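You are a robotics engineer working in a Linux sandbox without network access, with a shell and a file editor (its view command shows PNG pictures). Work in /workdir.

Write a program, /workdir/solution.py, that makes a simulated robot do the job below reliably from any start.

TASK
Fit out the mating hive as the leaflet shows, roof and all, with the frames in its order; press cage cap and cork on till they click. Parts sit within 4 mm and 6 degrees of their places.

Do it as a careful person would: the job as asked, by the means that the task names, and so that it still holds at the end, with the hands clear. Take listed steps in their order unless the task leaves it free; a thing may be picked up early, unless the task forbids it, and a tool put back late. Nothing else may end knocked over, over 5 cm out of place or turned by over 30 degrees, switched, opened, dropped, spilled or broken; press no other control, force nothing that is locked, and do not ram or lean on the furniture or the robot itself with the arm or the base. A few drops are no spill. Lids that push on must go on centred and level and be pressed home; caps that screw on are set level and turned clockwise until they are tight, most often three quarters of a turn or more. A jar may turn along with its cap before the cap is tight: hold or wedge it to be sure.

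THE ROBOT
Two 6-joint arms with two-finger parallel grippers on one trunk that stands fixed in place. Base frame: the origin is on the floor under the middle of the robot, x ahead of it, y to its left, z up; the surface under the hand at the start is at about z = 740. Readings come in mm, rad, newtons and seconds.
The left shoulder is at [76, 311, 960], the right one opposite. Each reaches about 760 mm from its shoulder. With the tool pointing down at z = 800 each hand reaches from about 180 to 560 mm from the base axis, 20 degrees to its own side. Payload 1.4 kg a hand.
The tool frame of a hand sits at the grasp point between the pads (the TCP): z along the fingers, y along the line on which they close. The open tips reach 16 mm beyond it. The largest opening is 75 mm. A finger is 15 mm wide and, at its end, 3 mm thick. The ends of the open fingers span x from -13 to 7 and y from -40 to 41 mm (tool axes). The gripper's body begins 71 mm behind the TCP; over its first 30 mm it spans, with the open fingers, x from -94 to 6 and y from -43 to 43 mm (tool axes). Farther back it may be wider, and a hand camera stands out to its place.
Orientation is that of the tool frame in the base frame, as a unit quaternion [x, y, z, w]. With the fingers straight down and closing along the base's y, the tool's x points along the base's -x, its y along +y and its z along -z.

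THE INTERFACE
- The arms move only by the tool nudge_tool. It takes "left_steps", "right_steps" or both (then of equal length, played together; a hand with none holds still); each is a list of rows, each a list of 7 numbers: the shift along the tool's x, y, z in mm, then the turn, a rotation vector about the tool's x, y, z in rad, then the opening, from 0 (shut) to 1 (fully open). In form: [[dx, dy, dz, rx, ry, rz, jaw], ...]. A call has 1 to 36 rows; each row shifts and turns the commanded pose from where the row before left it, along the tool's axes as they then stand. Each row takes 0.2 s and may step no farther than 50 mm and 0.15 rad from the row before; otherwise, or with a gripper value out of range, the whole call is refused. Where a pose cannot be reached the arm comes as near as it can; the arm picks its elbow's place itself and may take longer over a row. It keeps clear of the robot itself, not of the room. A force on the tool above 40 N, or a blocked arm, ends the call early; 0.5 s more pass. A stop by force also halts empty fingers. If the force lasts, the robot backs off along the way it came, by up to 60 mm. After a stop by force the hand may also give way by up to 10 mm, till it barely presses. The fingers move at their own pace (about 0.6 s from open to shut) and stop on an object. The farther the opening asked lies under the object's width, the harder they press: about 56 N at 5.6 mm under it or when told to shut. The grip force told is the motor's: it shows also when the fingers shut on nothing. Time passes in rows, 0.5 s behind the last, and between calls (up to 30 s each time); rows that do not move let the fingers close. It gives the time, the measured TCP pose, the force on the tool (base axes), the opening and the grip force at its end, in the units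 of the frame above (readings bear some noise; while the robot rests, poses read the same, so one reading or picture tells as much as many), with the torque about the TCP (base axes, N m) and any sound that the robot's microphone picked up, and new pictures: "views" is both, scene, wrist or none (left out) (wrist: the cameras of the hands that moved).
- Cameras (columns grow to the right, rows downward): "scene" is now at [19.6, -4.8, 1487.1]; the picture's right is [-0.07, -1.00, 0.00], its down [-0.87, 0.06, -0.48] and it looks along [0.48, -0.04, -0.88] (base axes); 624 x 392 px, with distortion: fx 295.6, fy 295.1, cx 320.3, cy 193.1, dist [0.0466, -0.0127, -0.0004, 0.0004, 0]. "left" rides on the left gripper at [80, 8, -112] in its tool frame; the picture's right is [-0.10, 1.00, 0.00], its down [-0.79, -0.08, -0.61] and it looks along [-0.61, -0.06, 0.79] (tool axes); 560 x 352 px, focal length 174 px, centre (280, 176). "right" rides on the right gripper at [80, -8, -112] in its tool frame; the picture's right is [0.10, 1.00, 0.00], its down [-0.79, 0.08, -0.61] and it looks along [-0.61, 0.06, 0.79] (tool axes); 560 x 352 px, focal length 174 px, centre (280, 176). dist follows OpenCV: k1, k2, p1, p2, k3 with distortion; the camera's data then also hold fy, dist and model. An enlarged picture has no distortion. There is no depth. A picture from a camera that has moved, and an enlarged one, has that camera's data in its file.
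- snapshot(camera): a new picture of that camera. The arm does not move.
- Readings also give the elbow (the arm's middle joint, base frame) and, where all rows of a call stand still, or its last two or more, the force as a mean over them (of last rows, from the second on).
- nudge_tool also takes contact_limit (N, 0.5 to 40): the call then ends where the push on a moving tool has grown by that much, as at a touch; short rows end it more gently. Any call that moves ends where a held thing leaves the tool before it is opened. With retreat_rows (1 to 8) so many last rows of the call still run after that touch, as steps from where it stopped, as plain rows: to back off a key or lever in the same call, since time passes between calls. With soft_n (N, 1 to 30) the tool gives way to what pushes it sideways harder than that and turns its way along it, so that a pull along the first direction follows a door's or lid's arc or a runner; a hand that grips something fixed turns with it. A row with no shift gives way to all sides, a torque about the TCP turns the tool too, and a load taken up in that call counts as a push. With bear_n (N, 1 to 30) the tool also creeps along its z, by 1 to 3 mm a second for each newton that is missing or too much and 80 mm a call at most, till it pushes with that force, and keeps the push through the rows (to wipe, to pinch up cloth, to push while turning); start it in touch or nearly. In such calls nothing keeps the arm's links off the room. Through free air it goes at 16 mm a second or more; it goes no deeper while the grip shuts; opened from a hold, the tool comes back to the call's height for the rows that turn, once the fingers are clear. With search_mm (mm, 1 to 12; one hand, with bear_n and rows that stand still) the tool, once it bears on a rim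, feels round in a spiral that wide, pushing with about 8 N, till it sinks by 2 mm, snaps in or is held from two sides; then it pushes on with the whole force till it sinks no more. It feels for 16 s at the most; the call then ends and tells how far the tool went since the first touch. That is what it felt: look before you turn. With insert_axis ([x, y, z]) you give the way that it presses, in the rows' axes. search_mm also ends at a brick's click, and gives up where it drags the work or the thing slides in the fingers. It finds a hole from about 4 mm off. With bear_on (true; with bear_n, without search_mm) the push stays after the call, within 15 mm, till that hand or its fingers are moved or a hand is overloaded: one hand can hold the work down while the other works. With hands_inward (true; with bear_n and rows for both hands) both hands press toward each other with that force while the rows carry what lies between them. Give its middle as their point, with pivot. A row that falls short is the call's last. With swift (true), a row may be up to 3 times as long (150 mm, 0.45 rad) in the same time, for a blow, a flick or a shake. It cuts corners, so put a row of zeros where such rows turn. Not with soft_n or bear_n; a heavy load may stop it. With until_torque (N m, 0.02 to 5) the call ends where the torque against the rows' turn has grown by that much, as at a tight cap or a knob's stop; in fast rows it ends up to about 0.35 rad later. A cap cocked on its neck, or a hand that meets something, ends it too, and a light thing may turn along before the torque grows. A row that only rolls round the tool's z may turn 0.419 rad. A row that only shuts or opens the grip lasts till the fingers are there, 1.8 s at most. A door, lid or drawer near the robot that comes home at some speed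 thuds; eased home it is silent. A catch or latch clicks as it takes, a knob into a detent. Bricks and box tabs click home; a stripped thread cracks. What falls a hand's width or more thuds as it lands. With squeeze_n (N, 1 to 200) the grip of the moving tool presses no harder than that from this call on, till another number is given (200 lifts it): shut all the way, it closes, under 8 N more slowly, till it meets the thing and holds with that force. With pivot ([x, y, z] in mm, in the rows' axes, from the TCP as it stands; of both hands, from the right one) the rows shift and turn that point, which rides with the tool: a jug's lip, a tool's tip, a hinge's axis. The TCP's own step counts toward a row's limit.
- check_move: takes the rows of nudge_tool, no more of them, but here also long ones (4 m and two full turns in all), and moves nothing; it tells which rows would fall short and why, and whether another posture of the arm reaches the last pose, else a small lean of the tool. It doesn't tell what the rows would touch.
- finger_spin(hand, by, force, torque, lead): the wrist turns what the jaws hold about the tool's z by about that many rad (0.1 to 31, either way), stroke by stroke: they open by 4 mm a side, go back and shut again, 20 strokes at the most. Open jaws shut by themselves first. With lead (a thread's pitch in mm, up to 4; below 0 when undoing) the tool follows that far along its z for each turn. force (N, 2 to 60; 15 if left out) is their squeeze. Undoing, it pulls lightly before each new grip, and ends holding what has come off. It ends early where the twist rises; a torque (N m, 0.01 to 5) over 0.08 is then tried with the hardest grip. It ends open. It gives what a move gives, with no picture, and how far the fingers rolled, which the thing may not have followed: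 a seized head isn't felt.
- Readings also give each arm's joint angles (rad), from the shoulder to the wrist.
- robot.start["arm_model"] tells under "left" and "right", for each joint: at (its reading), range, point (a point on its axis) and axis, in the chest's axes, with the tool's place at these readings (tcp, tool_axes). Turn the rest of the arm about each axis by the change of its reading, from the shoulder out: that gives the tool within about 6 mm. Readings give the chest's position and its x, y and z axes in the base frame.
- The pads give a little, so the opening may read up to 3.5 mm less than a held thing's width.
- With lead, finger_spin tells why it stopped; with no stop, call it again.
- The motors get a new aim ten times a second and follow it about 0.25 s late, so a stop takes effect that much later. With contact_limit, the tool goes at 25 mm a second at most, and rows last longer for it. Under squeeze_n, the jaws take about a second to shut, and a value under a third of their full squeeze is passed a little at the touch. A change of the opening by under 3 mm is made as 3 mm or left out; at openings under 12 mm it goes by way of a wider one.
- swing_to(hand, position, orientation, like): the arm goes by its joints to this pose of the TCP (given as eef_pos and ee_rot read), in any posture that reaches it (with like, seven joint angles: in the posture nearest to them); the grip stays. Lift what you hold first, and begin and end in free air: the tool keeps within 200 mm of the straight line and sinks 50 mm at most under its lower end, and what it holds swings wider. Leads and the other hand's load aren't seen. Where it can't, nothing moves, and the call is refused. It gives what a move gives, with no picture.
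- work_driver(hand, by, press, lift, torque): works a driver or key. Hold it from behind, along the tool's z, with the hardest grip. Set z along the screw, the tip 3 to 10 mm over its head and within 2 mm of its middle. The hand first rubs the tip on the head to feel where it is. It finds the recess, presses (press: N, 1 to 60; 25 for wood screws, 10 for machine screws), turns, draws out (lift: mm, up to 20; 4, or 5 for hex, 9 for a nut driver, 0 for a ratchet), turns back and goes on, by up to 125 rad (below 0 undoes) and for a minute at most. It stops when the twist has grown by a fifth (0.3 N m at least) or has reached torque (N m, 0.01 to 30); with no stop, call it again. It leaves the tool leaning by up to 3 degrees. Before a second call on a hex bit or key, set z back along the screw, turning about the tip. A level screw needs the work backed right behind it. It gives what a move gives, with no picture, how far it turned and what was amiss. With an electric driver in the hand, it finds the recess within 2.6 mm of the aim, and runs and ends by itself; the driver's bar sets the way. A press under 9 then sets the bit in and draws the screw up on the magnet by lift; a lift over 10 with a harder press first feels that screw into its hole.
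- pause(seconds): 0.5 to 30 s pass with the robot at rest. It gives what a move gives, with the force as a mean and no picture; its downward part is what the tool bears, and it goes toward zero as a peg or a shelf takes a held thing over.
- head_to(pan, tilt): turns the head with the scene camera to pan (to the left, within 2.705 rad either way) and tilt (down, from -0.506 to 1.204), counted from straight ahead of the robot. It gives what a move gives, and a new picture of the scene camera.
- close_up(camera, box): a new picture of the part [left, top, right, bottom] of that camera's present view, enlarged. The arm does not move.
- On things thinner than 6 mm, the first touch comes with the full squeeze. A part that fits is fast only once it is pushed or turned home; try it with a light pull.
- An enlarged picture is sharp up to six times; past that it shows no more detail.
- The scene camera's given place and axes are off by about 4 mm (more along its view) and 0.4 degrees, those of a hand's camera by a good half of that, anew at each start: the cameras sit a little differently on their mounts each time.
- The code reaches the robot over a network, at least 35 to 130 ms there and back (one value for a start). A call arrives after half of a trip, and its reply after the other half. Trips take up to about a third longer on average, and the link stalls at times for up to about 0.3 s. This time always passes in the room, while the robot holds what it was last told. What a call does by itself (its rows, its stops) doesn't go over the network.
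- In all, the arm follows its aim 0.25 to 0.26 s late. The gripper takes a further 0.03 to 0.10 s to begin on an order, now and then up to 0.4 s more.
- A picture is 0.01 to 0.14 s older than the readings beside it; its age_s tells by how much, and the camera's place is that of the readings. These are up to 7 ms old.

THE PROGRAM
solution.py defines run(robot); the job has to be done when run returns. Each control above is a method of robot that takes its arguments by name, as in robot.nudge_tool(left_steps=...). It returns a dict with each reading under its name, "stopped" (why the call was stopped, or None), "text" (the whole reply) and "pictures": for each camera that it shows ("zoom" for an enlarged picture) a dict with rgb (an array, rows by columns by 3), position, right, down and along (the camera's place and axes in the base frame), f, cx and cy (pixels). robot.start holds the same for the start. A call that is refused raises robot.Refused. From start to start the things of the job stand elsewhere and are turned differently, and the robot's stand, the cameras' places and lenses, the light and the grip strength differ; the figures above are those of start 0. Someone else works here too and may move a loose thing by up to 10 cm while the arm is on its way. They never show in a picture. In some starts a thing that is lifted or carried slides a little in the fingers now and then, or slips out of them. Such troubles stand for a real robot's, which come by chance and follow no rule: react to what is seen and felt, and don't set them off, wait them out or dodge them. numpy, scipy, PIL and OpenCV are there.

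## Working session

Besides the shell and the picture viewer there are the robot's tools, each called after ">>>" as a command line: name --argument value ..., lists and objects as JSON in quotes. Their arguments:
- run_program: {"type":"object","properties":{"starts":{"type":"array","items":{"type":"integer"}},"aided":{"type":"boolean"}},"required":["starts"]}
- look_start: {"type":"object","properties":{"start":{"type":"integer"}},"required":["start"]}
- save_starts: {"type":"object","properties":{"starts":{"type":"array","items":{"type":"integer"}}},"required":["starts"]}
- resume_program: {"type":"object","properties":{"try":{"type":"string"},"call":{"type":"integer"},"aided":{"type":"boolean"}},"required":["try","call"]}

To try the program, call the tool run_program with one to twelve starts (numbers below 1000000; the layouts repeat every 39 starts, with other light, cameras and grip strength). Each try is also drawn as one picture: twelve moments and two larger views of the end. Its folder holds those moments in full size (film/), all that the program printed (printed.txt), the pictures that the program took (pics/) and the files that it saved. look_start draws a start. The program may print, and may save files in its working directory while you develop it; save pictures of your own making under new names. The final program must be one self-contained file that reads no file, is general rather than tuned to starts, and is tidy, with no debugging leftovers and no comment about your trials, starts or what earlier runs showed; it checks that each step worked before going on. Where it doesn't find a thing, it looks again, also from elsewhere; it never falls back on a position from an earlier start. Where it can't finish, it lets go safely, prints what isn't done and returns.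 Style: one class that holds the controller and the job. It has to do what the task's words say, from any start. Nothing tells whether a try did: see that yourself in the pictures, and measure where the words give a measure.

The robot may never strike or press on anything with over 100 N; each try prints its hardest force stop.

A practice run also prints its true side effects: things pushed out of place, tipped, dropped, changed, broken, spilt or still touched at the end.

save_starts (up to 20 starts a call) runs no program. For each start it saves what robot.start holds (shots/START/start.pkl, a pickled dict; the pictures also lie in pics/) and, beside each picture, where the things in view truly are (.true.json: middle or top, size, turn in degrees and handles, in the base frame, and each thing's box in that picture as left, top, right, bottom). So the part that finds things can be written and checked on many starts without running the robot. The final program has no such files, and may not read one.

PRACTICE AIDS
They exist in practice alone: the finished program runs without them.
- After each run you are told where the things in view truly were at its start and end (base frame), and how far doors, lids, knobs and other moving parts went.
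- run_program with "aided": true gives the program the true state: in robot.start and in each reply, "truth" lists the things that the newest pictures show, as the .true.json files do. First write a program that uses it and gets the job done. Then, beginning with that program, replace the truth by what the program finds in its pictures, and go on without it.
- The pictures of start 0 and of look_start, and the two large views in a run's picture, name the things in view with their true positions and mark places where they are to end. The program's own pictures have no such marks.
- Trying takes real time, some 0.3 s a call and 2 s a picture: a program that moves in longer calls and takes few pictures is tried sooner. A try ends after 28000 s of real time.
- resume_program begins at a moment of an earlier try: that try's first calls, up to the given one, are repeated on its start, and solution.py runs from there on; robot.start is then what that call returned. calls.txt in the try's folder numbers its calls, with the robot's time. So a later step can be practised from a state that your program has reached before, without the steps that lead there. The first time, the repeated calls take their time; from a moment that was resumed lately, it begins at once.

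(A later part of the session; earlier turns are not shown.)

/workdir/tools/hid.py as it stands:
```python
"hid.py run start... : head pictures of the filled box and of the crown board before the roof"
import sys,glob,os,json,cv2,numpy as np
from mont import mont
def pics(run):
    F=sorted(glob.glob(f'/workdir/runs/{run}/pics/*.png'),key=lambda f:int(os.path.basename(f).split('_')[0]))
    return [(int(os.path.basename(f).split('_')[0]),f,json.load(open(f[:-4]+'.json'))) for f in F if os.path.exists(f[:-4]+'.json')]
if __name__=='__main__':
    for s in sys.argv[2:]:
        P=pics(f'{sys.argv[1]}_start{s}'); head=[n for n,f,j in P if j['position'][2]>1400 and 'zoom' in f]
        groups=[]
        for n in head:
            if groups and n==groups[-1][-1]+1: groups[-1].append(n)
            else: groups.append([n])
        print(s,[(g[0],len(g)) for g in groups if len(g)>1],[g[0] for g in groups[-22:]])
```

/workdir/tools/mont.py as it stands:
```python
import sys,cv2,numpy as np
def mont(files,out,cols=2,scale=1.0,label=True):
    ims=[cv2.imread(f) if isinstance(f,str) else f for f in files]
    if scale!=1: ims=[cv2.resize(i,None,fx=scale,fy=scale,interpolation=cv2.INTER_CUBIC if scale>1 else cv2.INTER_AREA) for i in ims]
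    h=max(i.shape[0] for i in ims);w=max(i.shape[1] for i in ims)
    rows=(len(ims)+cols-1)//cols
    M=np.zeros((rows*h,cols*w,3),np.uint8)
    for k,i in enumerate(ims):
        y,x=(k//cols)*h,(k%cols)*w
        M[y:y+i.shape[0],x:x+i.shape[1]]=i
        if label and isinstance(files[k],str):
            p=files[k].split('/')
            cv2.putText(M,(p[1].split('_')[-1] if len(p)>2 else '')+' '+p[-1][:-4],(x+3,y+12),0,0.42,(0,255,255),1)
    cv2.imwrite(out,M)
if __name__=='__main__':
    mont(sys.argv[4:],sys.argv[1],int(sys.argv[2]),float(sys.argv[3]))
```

View /workdir/view/h1.png

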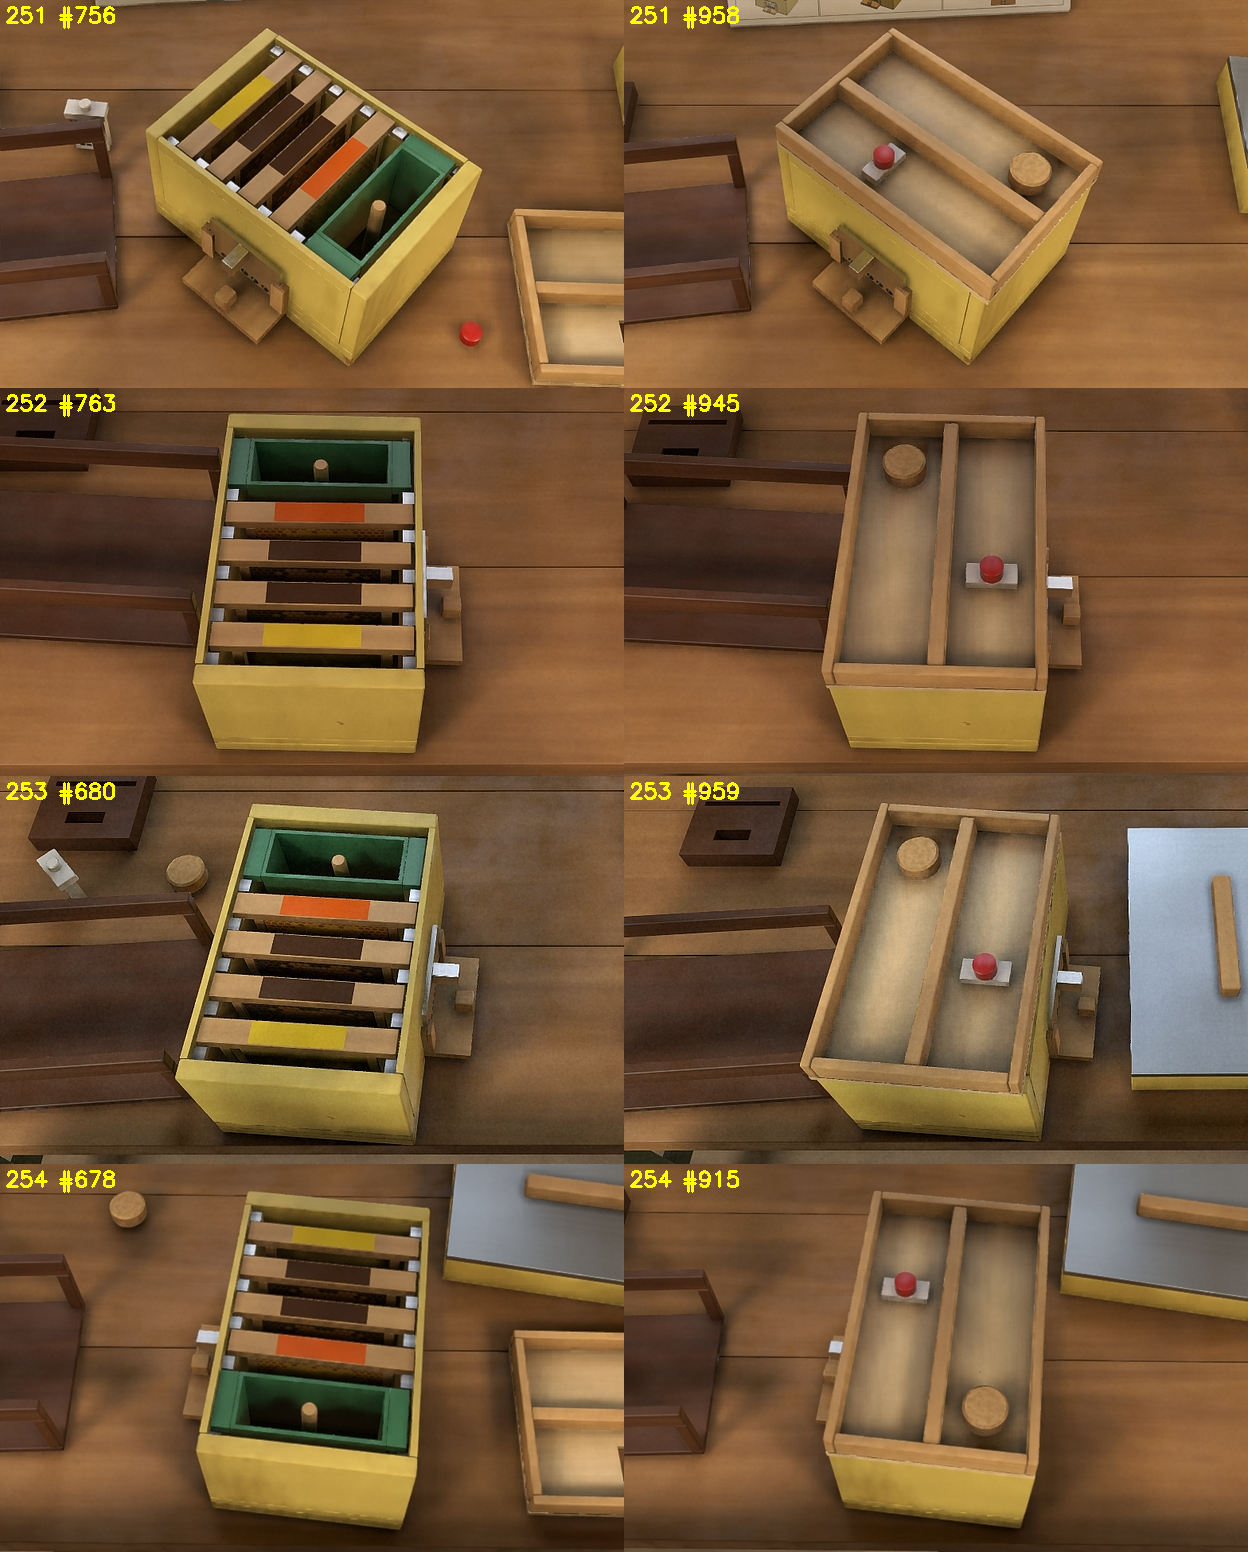

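View /workdir/view/h2.png

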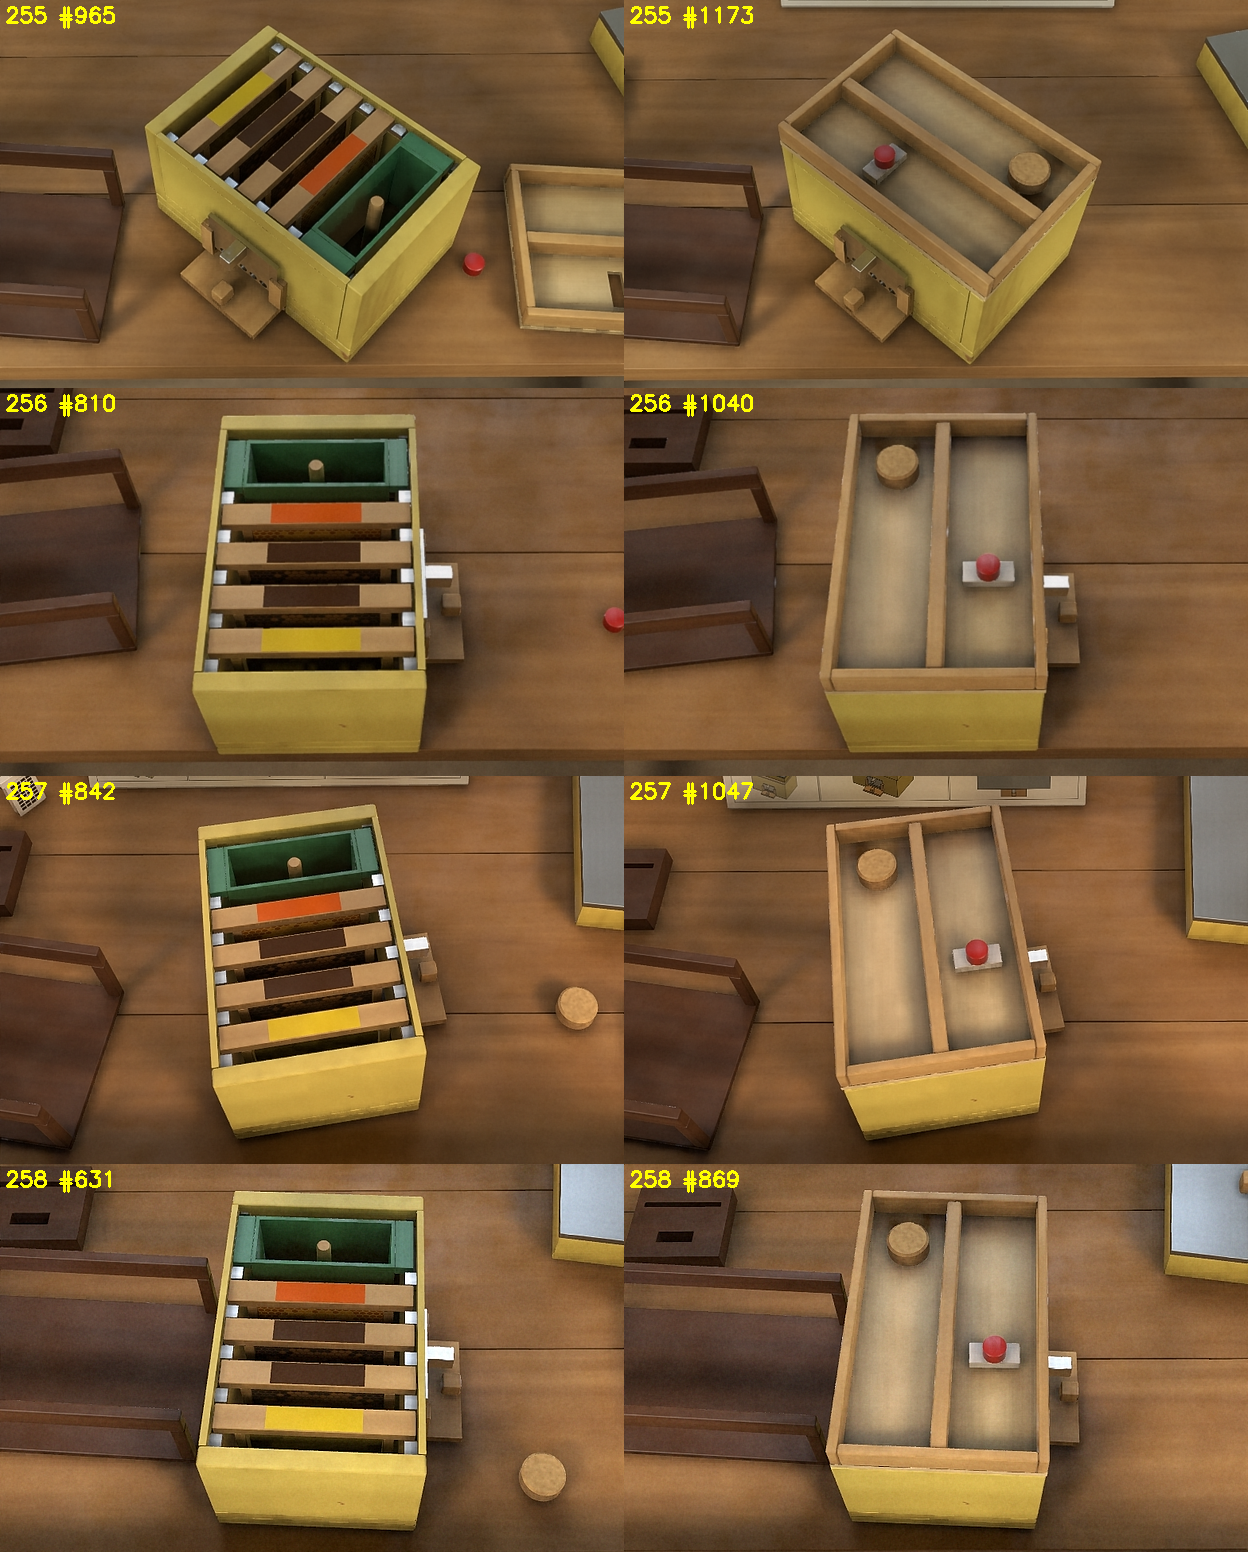

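View /workdir/view/h3.png

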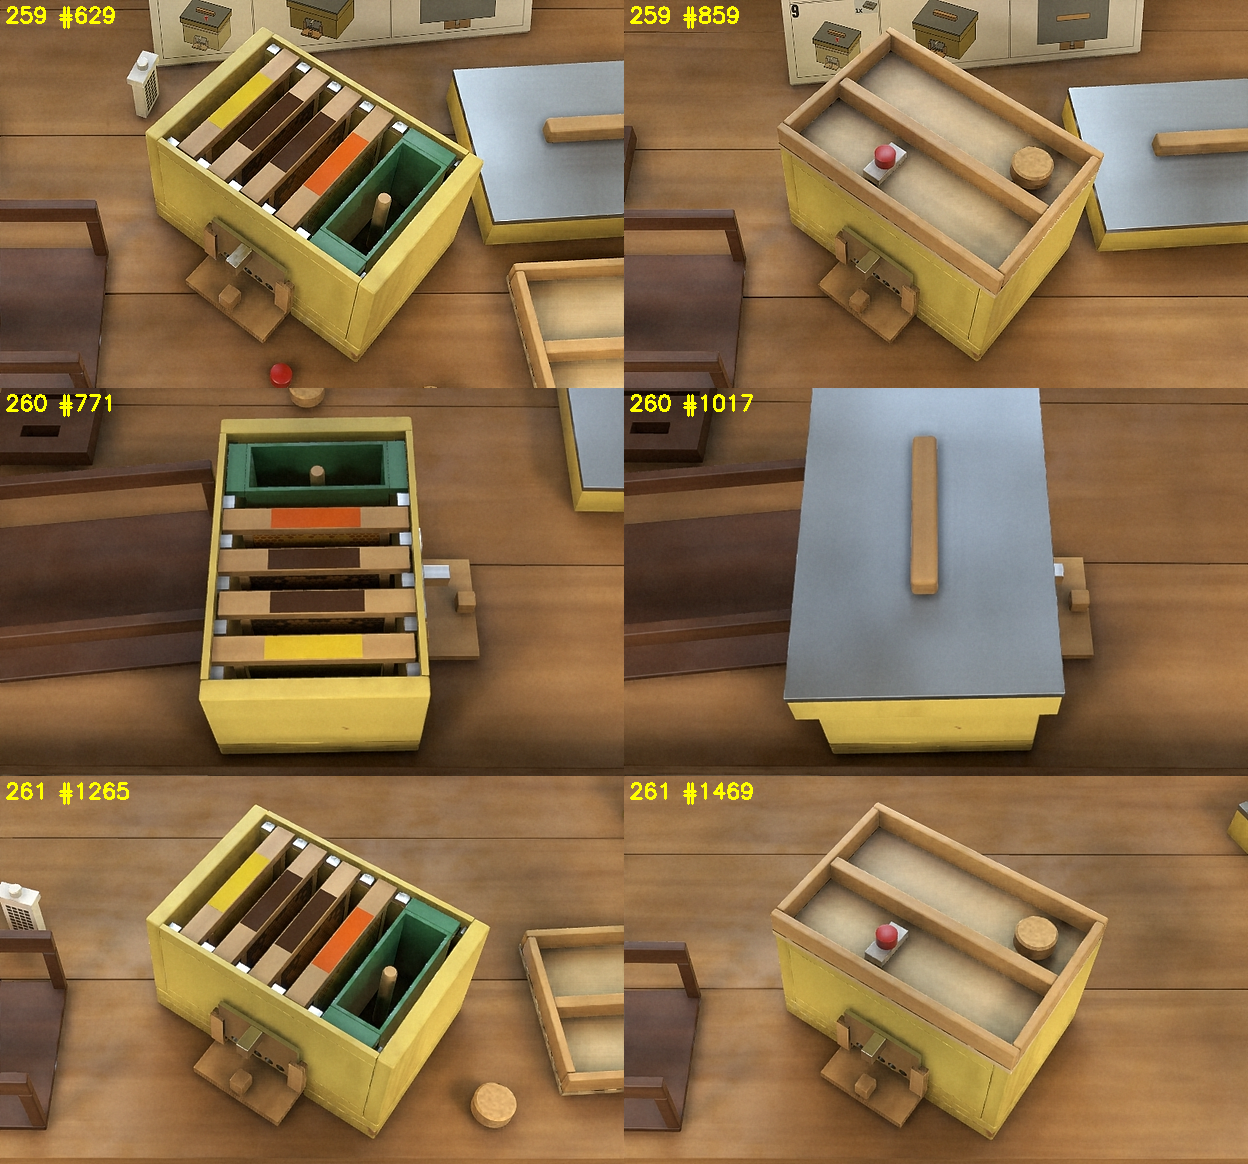

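```bash
cd /workdir/tools
python3 - <<'EOF'
from hid import *
R='/workdir/runs/043_start'
mont([R+'260/pics/950_zoom.png',R+'250/film/01_60s.png',R+'250/film/04_337s.png',R+'250/film/05_466s.png',R+'250/film/06_594s.png',R+'250/film/07_887s.png'],'../view/a.png',2)
EOF
cat mock.py; grep -l "" ../runs/*_start{16,55,94,133,172,211}/printed.txt 2>/dev/null
```

```text
"planning-only run of the whole job with ideal arms"
from data import *
import traceback
START=pickle.load(open('/workdir/shots/0/start.pkl','rb'))
GROUNDS=pickle.load(open('/workdir/dev/grounds.pkl','rb'))
HEAD=pickle.load(open(sorted(glob.glob('/workdir/runs/027_start7/state*.pkl'),key=len)[-1],'rb'))['head']
def where(): return '<'.join('%s:%d'%(f.name,f.lineno) for f in traceback.extract_stack()[-3:-5:-1])
class Fake: start=START
class Mock(HiveFitter):
    def __init__(s,k,verbose=False):
        W=layouts()[k]
        super().__init__(Fake); s.things=W; s.ground=GROUNDS[k]; s.head=HEAD
        for a in s.arms.values(): a.q=a.aim=solve(a.hand,PARKING[a.hand])[0]; a.parked=True
        s.ev=[]; s.k=k; s.v=verbose; s.rows=0; s.nl=0; s.width=0; s.target=None
    def say(s,t):
        s.ev.append(t)
        if s.v: print('  ',t,flush=True)
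    def survey(s): return True
    def forget(s,t): pass
    def relax(s,arm): pass
    def drive(s,arm,path,speed,loads=None):
        P=paced(arm.hand,np.r_[[arm.q],path],speed); s.rows+=len(P)+4; T=forward(arm.hand,P)
        balls=np.concatenate([carry_balls(T,hand_balls(arm.hand,arm.opening)),arm_balls(arm.hand,P)[:,3:]],1)
        for o in s.obstacles(arm.held,s.target):
            g=gaps(balls,[o]).min()
            if g<-.5: s.say('HIT(%s %.0f %s)'%(o.name,g,where()))
        if over_table(balls).min()<-2: s.say('HIT(table %.0f %s)'%(over_table(balls).min(),where()))
        arm.q=arm.aim=P[-1]; arm.parked=False; arm.opening=arm.jaw if arm.jaw else arm.opening
        s.follow(arm,arm.grip)
    def settle(s,arm,goal,point,weights,within,tries=5):
        q,r=solve(arm.hand,goal)
        if r<0: s.say('UNREACH')
        arm.q=q; s.rows+=10
        if arm.held: arm.held.at=tool_of(arm)@arm.grip
    def nudge(s,arm,aims,**k):
        arm.aim=within_limits(aims[-1]); arm.q=arm.q.clip(arm.aim-SLACK,arm.aim+SLACK); s.rows+=5; s.follow(arm,arm.grip)
        if os.environ.get('TRACE'): print('   tip',tool_of(arm)[:3,3].round(1))
    def set_jaws(s,arm,o): arm.jaw=min(o,75); arm.opening=arm.jaw or s.width-1; s.rows+=5
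    def press(s,*a): s.heard='snap'; s.rows+=20
    def look(s,arm,*a,**k): s.nl+=1; return Record(borne={n:(1,100) for n in s.things},views=[])
    def pinch(s,thing,move): s.width=move.width; s.target=thing; return super().pinch(thing,move)
    def drag(s,thing,route): s.say('drag(%s)'%thing.name[:5]); super().drag(thing,route)
    def shove(s,thing,st): s.say('%s(%s,%s%.0f,%.0f)'%('rake' if st.raking else 'shove',thing.name[:5],st.hand[0],np.linalg.norm((st.way[-1]-st.way[0])[:3,3]),diff(thing.at,st.poses[-1])[5])); super().shove(thing,st)
    def sweep(s,arm,thing,st,way):
        s.target=thing
        if not arm.held: arm.opening=0
        else: s.say('sweep(%s %s)'%(arm.hand[0],(arm.grip@inverse(RAKE_GRIP))[2,2].round(2)))
        super().sweep(arm,thing,st,way)
    def move_to_stop(s,thing,m): s.say('stop(%s,%s%.0f)'%(thing.name[:5],m.hand[0],m.cost)); super().move_to_stop(thing,m)
    def insert(s,arm,part,way,gates,engaged):
        s.say('%s:%s%.0f'%(part.name[:3],arm.hand[0],arm.origin.cost)); super().insert(arm,part,way,gates,engaged); s.eng=engaged
    def show(s,arm,near,base):
        super().show(arm,near,base)
        if s.v: print('      show %.2f -> %.2f'%(s.stereo(arm,near),s.stereo(arm,tool_of(arm))))
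    def slide(s,th,b,staying):
        if s.v: print('     slide',th.name,[t.name for t in staying],th.at[:2,3].round(),'->',b.route[-1][:2,3].round(),round(heading(b.route[-1])/DEG),len(b.route),[t.name for t in b.blockers],flush=True)
        return super().slide(th,b,staying)
    def edge_away(s,arm): s.say('EDGE'); return super().edge_away(arm)
    def look_over(s,parts): return True
    def unblock(s,thing,goals,moves,staying):
        t=time.time(); n=len(s.ev); r=super().unblock(thing,goals,moves,staying)
        if moves and r: s.ev.insert(n,'<%s%.0f>'%(thing.name[:3],price(moves)))
        return r
    def feed(s,arm,at,point,lag=0): s.glide(arm,[at@inverse(arm.grip)],5); return 0
    def inspect(s,part,arm=None):
        th=s.things[part.name]; seat=s.things[part.base].at@part.seat
        if part.name!='guard' or s.eng:
            c=seat@likenesses(part.kind); th.at=c[np.linalg.norm(turn_of(c@inverse(th.at)),axis=1).argmin()]
        return s.sits_right(part)
    def persist(s,action):
        for _ in range(40):
            try:
                if action(): return True
            except RuntimeError as e: s.say('FAIL(%s)'%e); raise StopIteration
        s.say('FAIL(loop)')
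def failed(k):
    m=Mock(k,True)
    for n,(kind,at,base) in pickle.load(open('/tmp/f/%d.pkl'%k,'rb')).items(): m.things[n].at,m.things[n].base=at,base
    return m
def fromrun(run,n,v=True):
    m=Mock(0,v); fs=sorted(glob.glob('/workdir/runs/%s/state*.pkl'%run),key=lambda f:int(f.split('state')[-1][:-4]))
    f=[f for f in fs if int(f.split('state')[-1][:-4])<=n][-1]; S=pickle.load(open(f,'rb'))
    m.things={n:Record(**{**vars(body(k,at,n)),'base':b}) for n,(k,at,b) in S['things'].items()}; m.ground=S['ground']; m.clicked=S['clicked']
    return m
if __name__=='__main__':
    import io,contextlib
    for k in map(int,sys.argv[1:]):
        t=time.time(); m=Mock(k,not os.environ.get('QUIET'))
        try:
            with contextlib.redirect_stdout(sys.stdout if m.v else io.StringIO()): m.run()
        except StopIteration: pass
        except Exception: m.say(traceback.format_exc())
        if any('FAIL' in e for e in m.ev):
            from top import top
            os.makedirs('/tmp/f',exist_ok=True); pickle.dump({n:(t.kind,t.at,t.base) for n,t in m.things.items()},open('/tmp/f/%d.pkl'%k,'wb'))
            cv2.imwrite('/tmp/f/%d.png'%k,top(m.things.values(),k=.42,title='%d %s'%(k,m.ev[-1][:60])))
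        print(k,'%.0fs sim%.0f looks%d'%(time.time()-t,m.rows*.2,m.nl),' '.join(m.ev),flush=True)
../runs/032_start94/printed.txt
../runs/034_start133/printed.txt
../runs/037_start211/printed.txt
```

View /workdir/view/a.png

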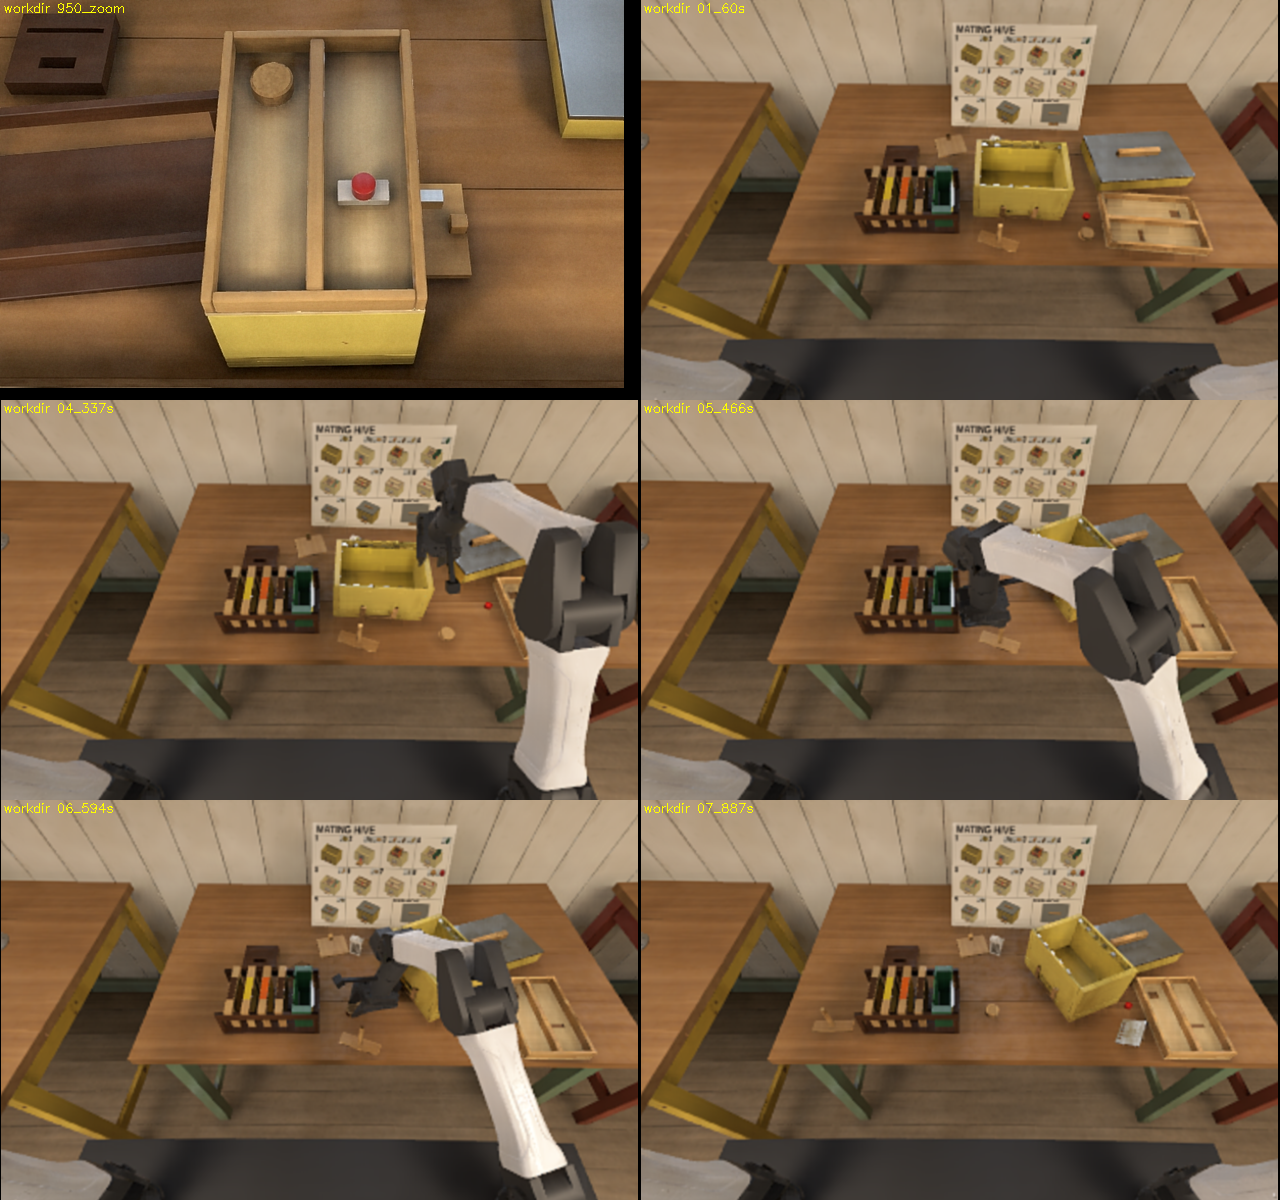

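```bash
cd /workdir/tools && export OMP_NUM_THREADS=1; for r in 032_start94 034_start133 037_start211; do echo $r; tail -3 ../runs/$r/printed.txt | cut -c1-200; grep -E "DRAG|SHOVE|STOP|PINCH landing|RESULT landing" ../runs/$r/log.txt | head -22 | cut -c1-130; done; python3 - <<'EOF'
from hid import *
C=[l.split() for l in open('/workdir/runs/043_start250/calls.txt')]
P=pics('043_start250'); N=[c for c in C if c[3] in('snapshot','close_up','head_to')]
P=[p for p in P if p[0]>0]
print(len(P),len(N))
for (n,f,j),c in zip(P,N):
    if 330<float(c[1])<700: print(c[0],c[1],os.path.basename(f),np.round(j['position']),end=' | ')
EOF
```

```text
032_start94
Trouble: no hand can bring the landing board to its place.
Trouble: no hand can bring the landing board to its place.
Not fitted: landing board, guard, foundation frame, brood frame, second brood frame, honey frame, feeder, float, crown board, cage, cork, cap, roof.
19|55 DRAG rack [-60 -20 0 0 0 0]
34|115 DRAG rack [20 100 0 0 0 0]
51|166 SHOVE guard left bearing [5 -60 0] [0]
63|205 SHOVE guard right  [11 -6 0] [-1]
77|260 STOP feeder [450 460 740]
102|325 SHOVE guard left  [16 7 0] [-16]
115|360 STOP crown board [490 -560 740]
140|425 STOP guard [570 -269 744]
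172|504 SHOVE landing board left bearing [-40 4 0] [0]
185|545 STOP cap [470 0 740]
213|625 SHOVE landing board left bearing [-40 3 0] [0]
223|668 SHOVE landing board left bearing [-40 4 0] [0]
235|703 STOP cork [470 -400 740]
252|750 STOP crown board [490 -600 740]
287|815 STOP guard [505 -373 744]
315|876 STOP float [590 -320 740]
351|940 STOP cork [390 20 740]
387|1004 DRAG box [-80 -40 0 0 0 24]
406|1054 SHOVE cage left bearing [-3 -20 0] [0]
417|1089 STOP cage [550 -440 740]
436|1129 SHOVE cage right bearing [-21 98 0] [0]
446|1170 DRAG box [20 20 0 0 0 -72]
034_start133
Trouble: no hand can bring the cage to its place.
Trouble: no hand can bring the cage to its place.
Not fitted: cage, cork, cap, roof.
38|213 DRAG rack [-20 -20 0 0 0 0]
55|283 DRAG rack [-20 20 0 0 0 0]
70|331 DRAG rack [20 100 0 0 0 0]
89|383 STOP feeder [690 340 740]
118|445 STOP guard [721 440 744]
149|499 SHOVE landing board left rake [-51 32 0] [57]
191|578 SHOVE landing board left rake [-69 -44 0] [19]
230|648 SHOVE landing board right rake [-13 -11 0] [23]
273|717 STOP float [590 -320 740]
304|793 DRAG box [-60 0 0 0 0 -36]
322|828 DRAG box [-20 0 0 0 0 12]
337|851 STOP landing board [510 440 740]
337|851 PINCH landing board left cost 9.5 open [40 40] tool [8 -30 30] z [6 -2 -8] at [619 30 753]
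368|907 DRAG rack [20 -100 0 0 0 0]
386|935 STOP landing board [490 380 740]
386|935 PINCH landing board left cost 4.2 open [40 40] tool [0 -30 29] z [0 0 -10] at [509 441 753]
414|972 PINCH landing board left cost 14.6 open [40 40] tool [0 -40 28] z [4 -6 -7] at [495 380 753]
472|1058 RESULT landing board False [0.6 -4.5 0.1] [0 0 0.9]
472|1058 PINCH landing board right cost 6.9 open [40 40] tool [0 -35 31] z [4 -2 -9] at [415 -105 759]
492|1093 RESULT landing board True [0.6 0 0] [0 0 -0.1]
1086|1721 STOP cap [690 -280 740]
037_start211
Trouble: the box isn't where it was.
The hive is fitted out.
22|66 STOP cap [470 -660 740]
52|145 DRAG box [60 -120 0 0 0 -84]
68|195 DRAG box [40 -60 0 0 0 -84]
85|258 SHOVE landing board left rake [-23 -79 0] [-11]
141|346 SHOVE landing board right rake [-89 0 0] [8]
187|423 SHOVE landing board right rake [-12 -42 0] [4]
237|505 SHOVE landing board left rake [-16 -17 0] [-10]
282|571 STOP landing board [430 -200 740]
282|571 PINCH landing board right cost 8.1 open [40 40] tool [0 -22 30] z [5 2 -8] at [612 -87 753]
308|627 STOP landing board [690 320 740]
308|627 PINCH landing board left cost 8.5 open [40 40] tool [0 -38 30] z [0 -6 -8] at [432 -202 753]
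339|685 SHOVE guard left rake [28 -40 0] [33]
390|780 STOP guard [441 -660 744]
422|843 STOP cage [690 0 740]
455|899 STOP float [550 360 740]
485|955 DRAG box [-140 100 0 0 0 48]
508|1000 PINCH landing board left cost 11.6 open [40 40] tool [0 -40 28] z [7 0 -7] at [692 325 753]
568|1094 RESULT landing board False [0.6 -3.8 0.1] [0 0 0.1]
568|1094 PINCH landing board right cost 4.1 open [40 40] tool [0 -35 31] z [3 -3 -9] at [433 -90 759]
590|1129 RESULT landing board True [0.2 0 0] [0 0 -0.1]
590|1129 STOP guard [437 395 744]
626|1195 SHOVE guard left  [47 -12 0] [-40]
181 181
112 336.9 129_right.png [ 429. -238.  975.] | 116 340.7 133_zoom.png [ 436. -239.  953.] | 130 362.3 148_right.png [ 452. -203.  963.] | 133 382.8 152_left.png [ 394. -120.  992.] | 136 385.5 155_zoom.png [ 396. -123.  970.] | 149 405.2 169_left.png [640. 127. 935.] | 150 405.3 170_zoom.png [  28.    0. 1495.] | 165 423.7 186_left.png [618.  87. 922.] | 166 423.9 187_zoom.png [  28.    0. 1495.] | 168 430.9 189_left.png [ 396. -121.  966.] | 180 444.2 202_left.png [ 391. -116.  990.] | 183 466.6 206_right.png [ 441. -142.  988.] | 186 469.6 209_zoom.png [ 441. -150.  963.] | 198 486.7 221_right.png [617. -58. 840.] | 199 486.9 222_zoom.png [  28.    0. 1495.] | 212 503.3 236_right.png [605. -70. 849.] | 213 503.5 237_zoom.png [  28.    0. 1495.] | 215 512.1 239_right.png [ 446. -158.  954.] | 227 525.5 252_right.png [ 438. -147.  986.] | 230 564.3 256_right.png [ 445. -256.  939.] | 233 567.3 259_zoom.png [ 446. -247.  916.] | 244 585.1 270_right.png [480.   0. 916.] | 258 600.6 285_right.png [489. -33. 947.] | 261 643.0 289_left.png [323.  33. 941.] | 263 644.7 291_zoom.png [328.  27. 925.] | 271 658.8 299_left.png [ 564.  249. 1029.] | 273 661.3 301_left.png [ 575.  251. 1008.] | 274 661.5 302_zoom.png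 [  28.    0. 1495.] | 289 680.0 318_left.png [ 578.  178. 1011.] | 290 680.1 319_zoom.png [  28.    0. 1495.] | 292 688.3 321_left.png [351.  13. 942.] | 
```

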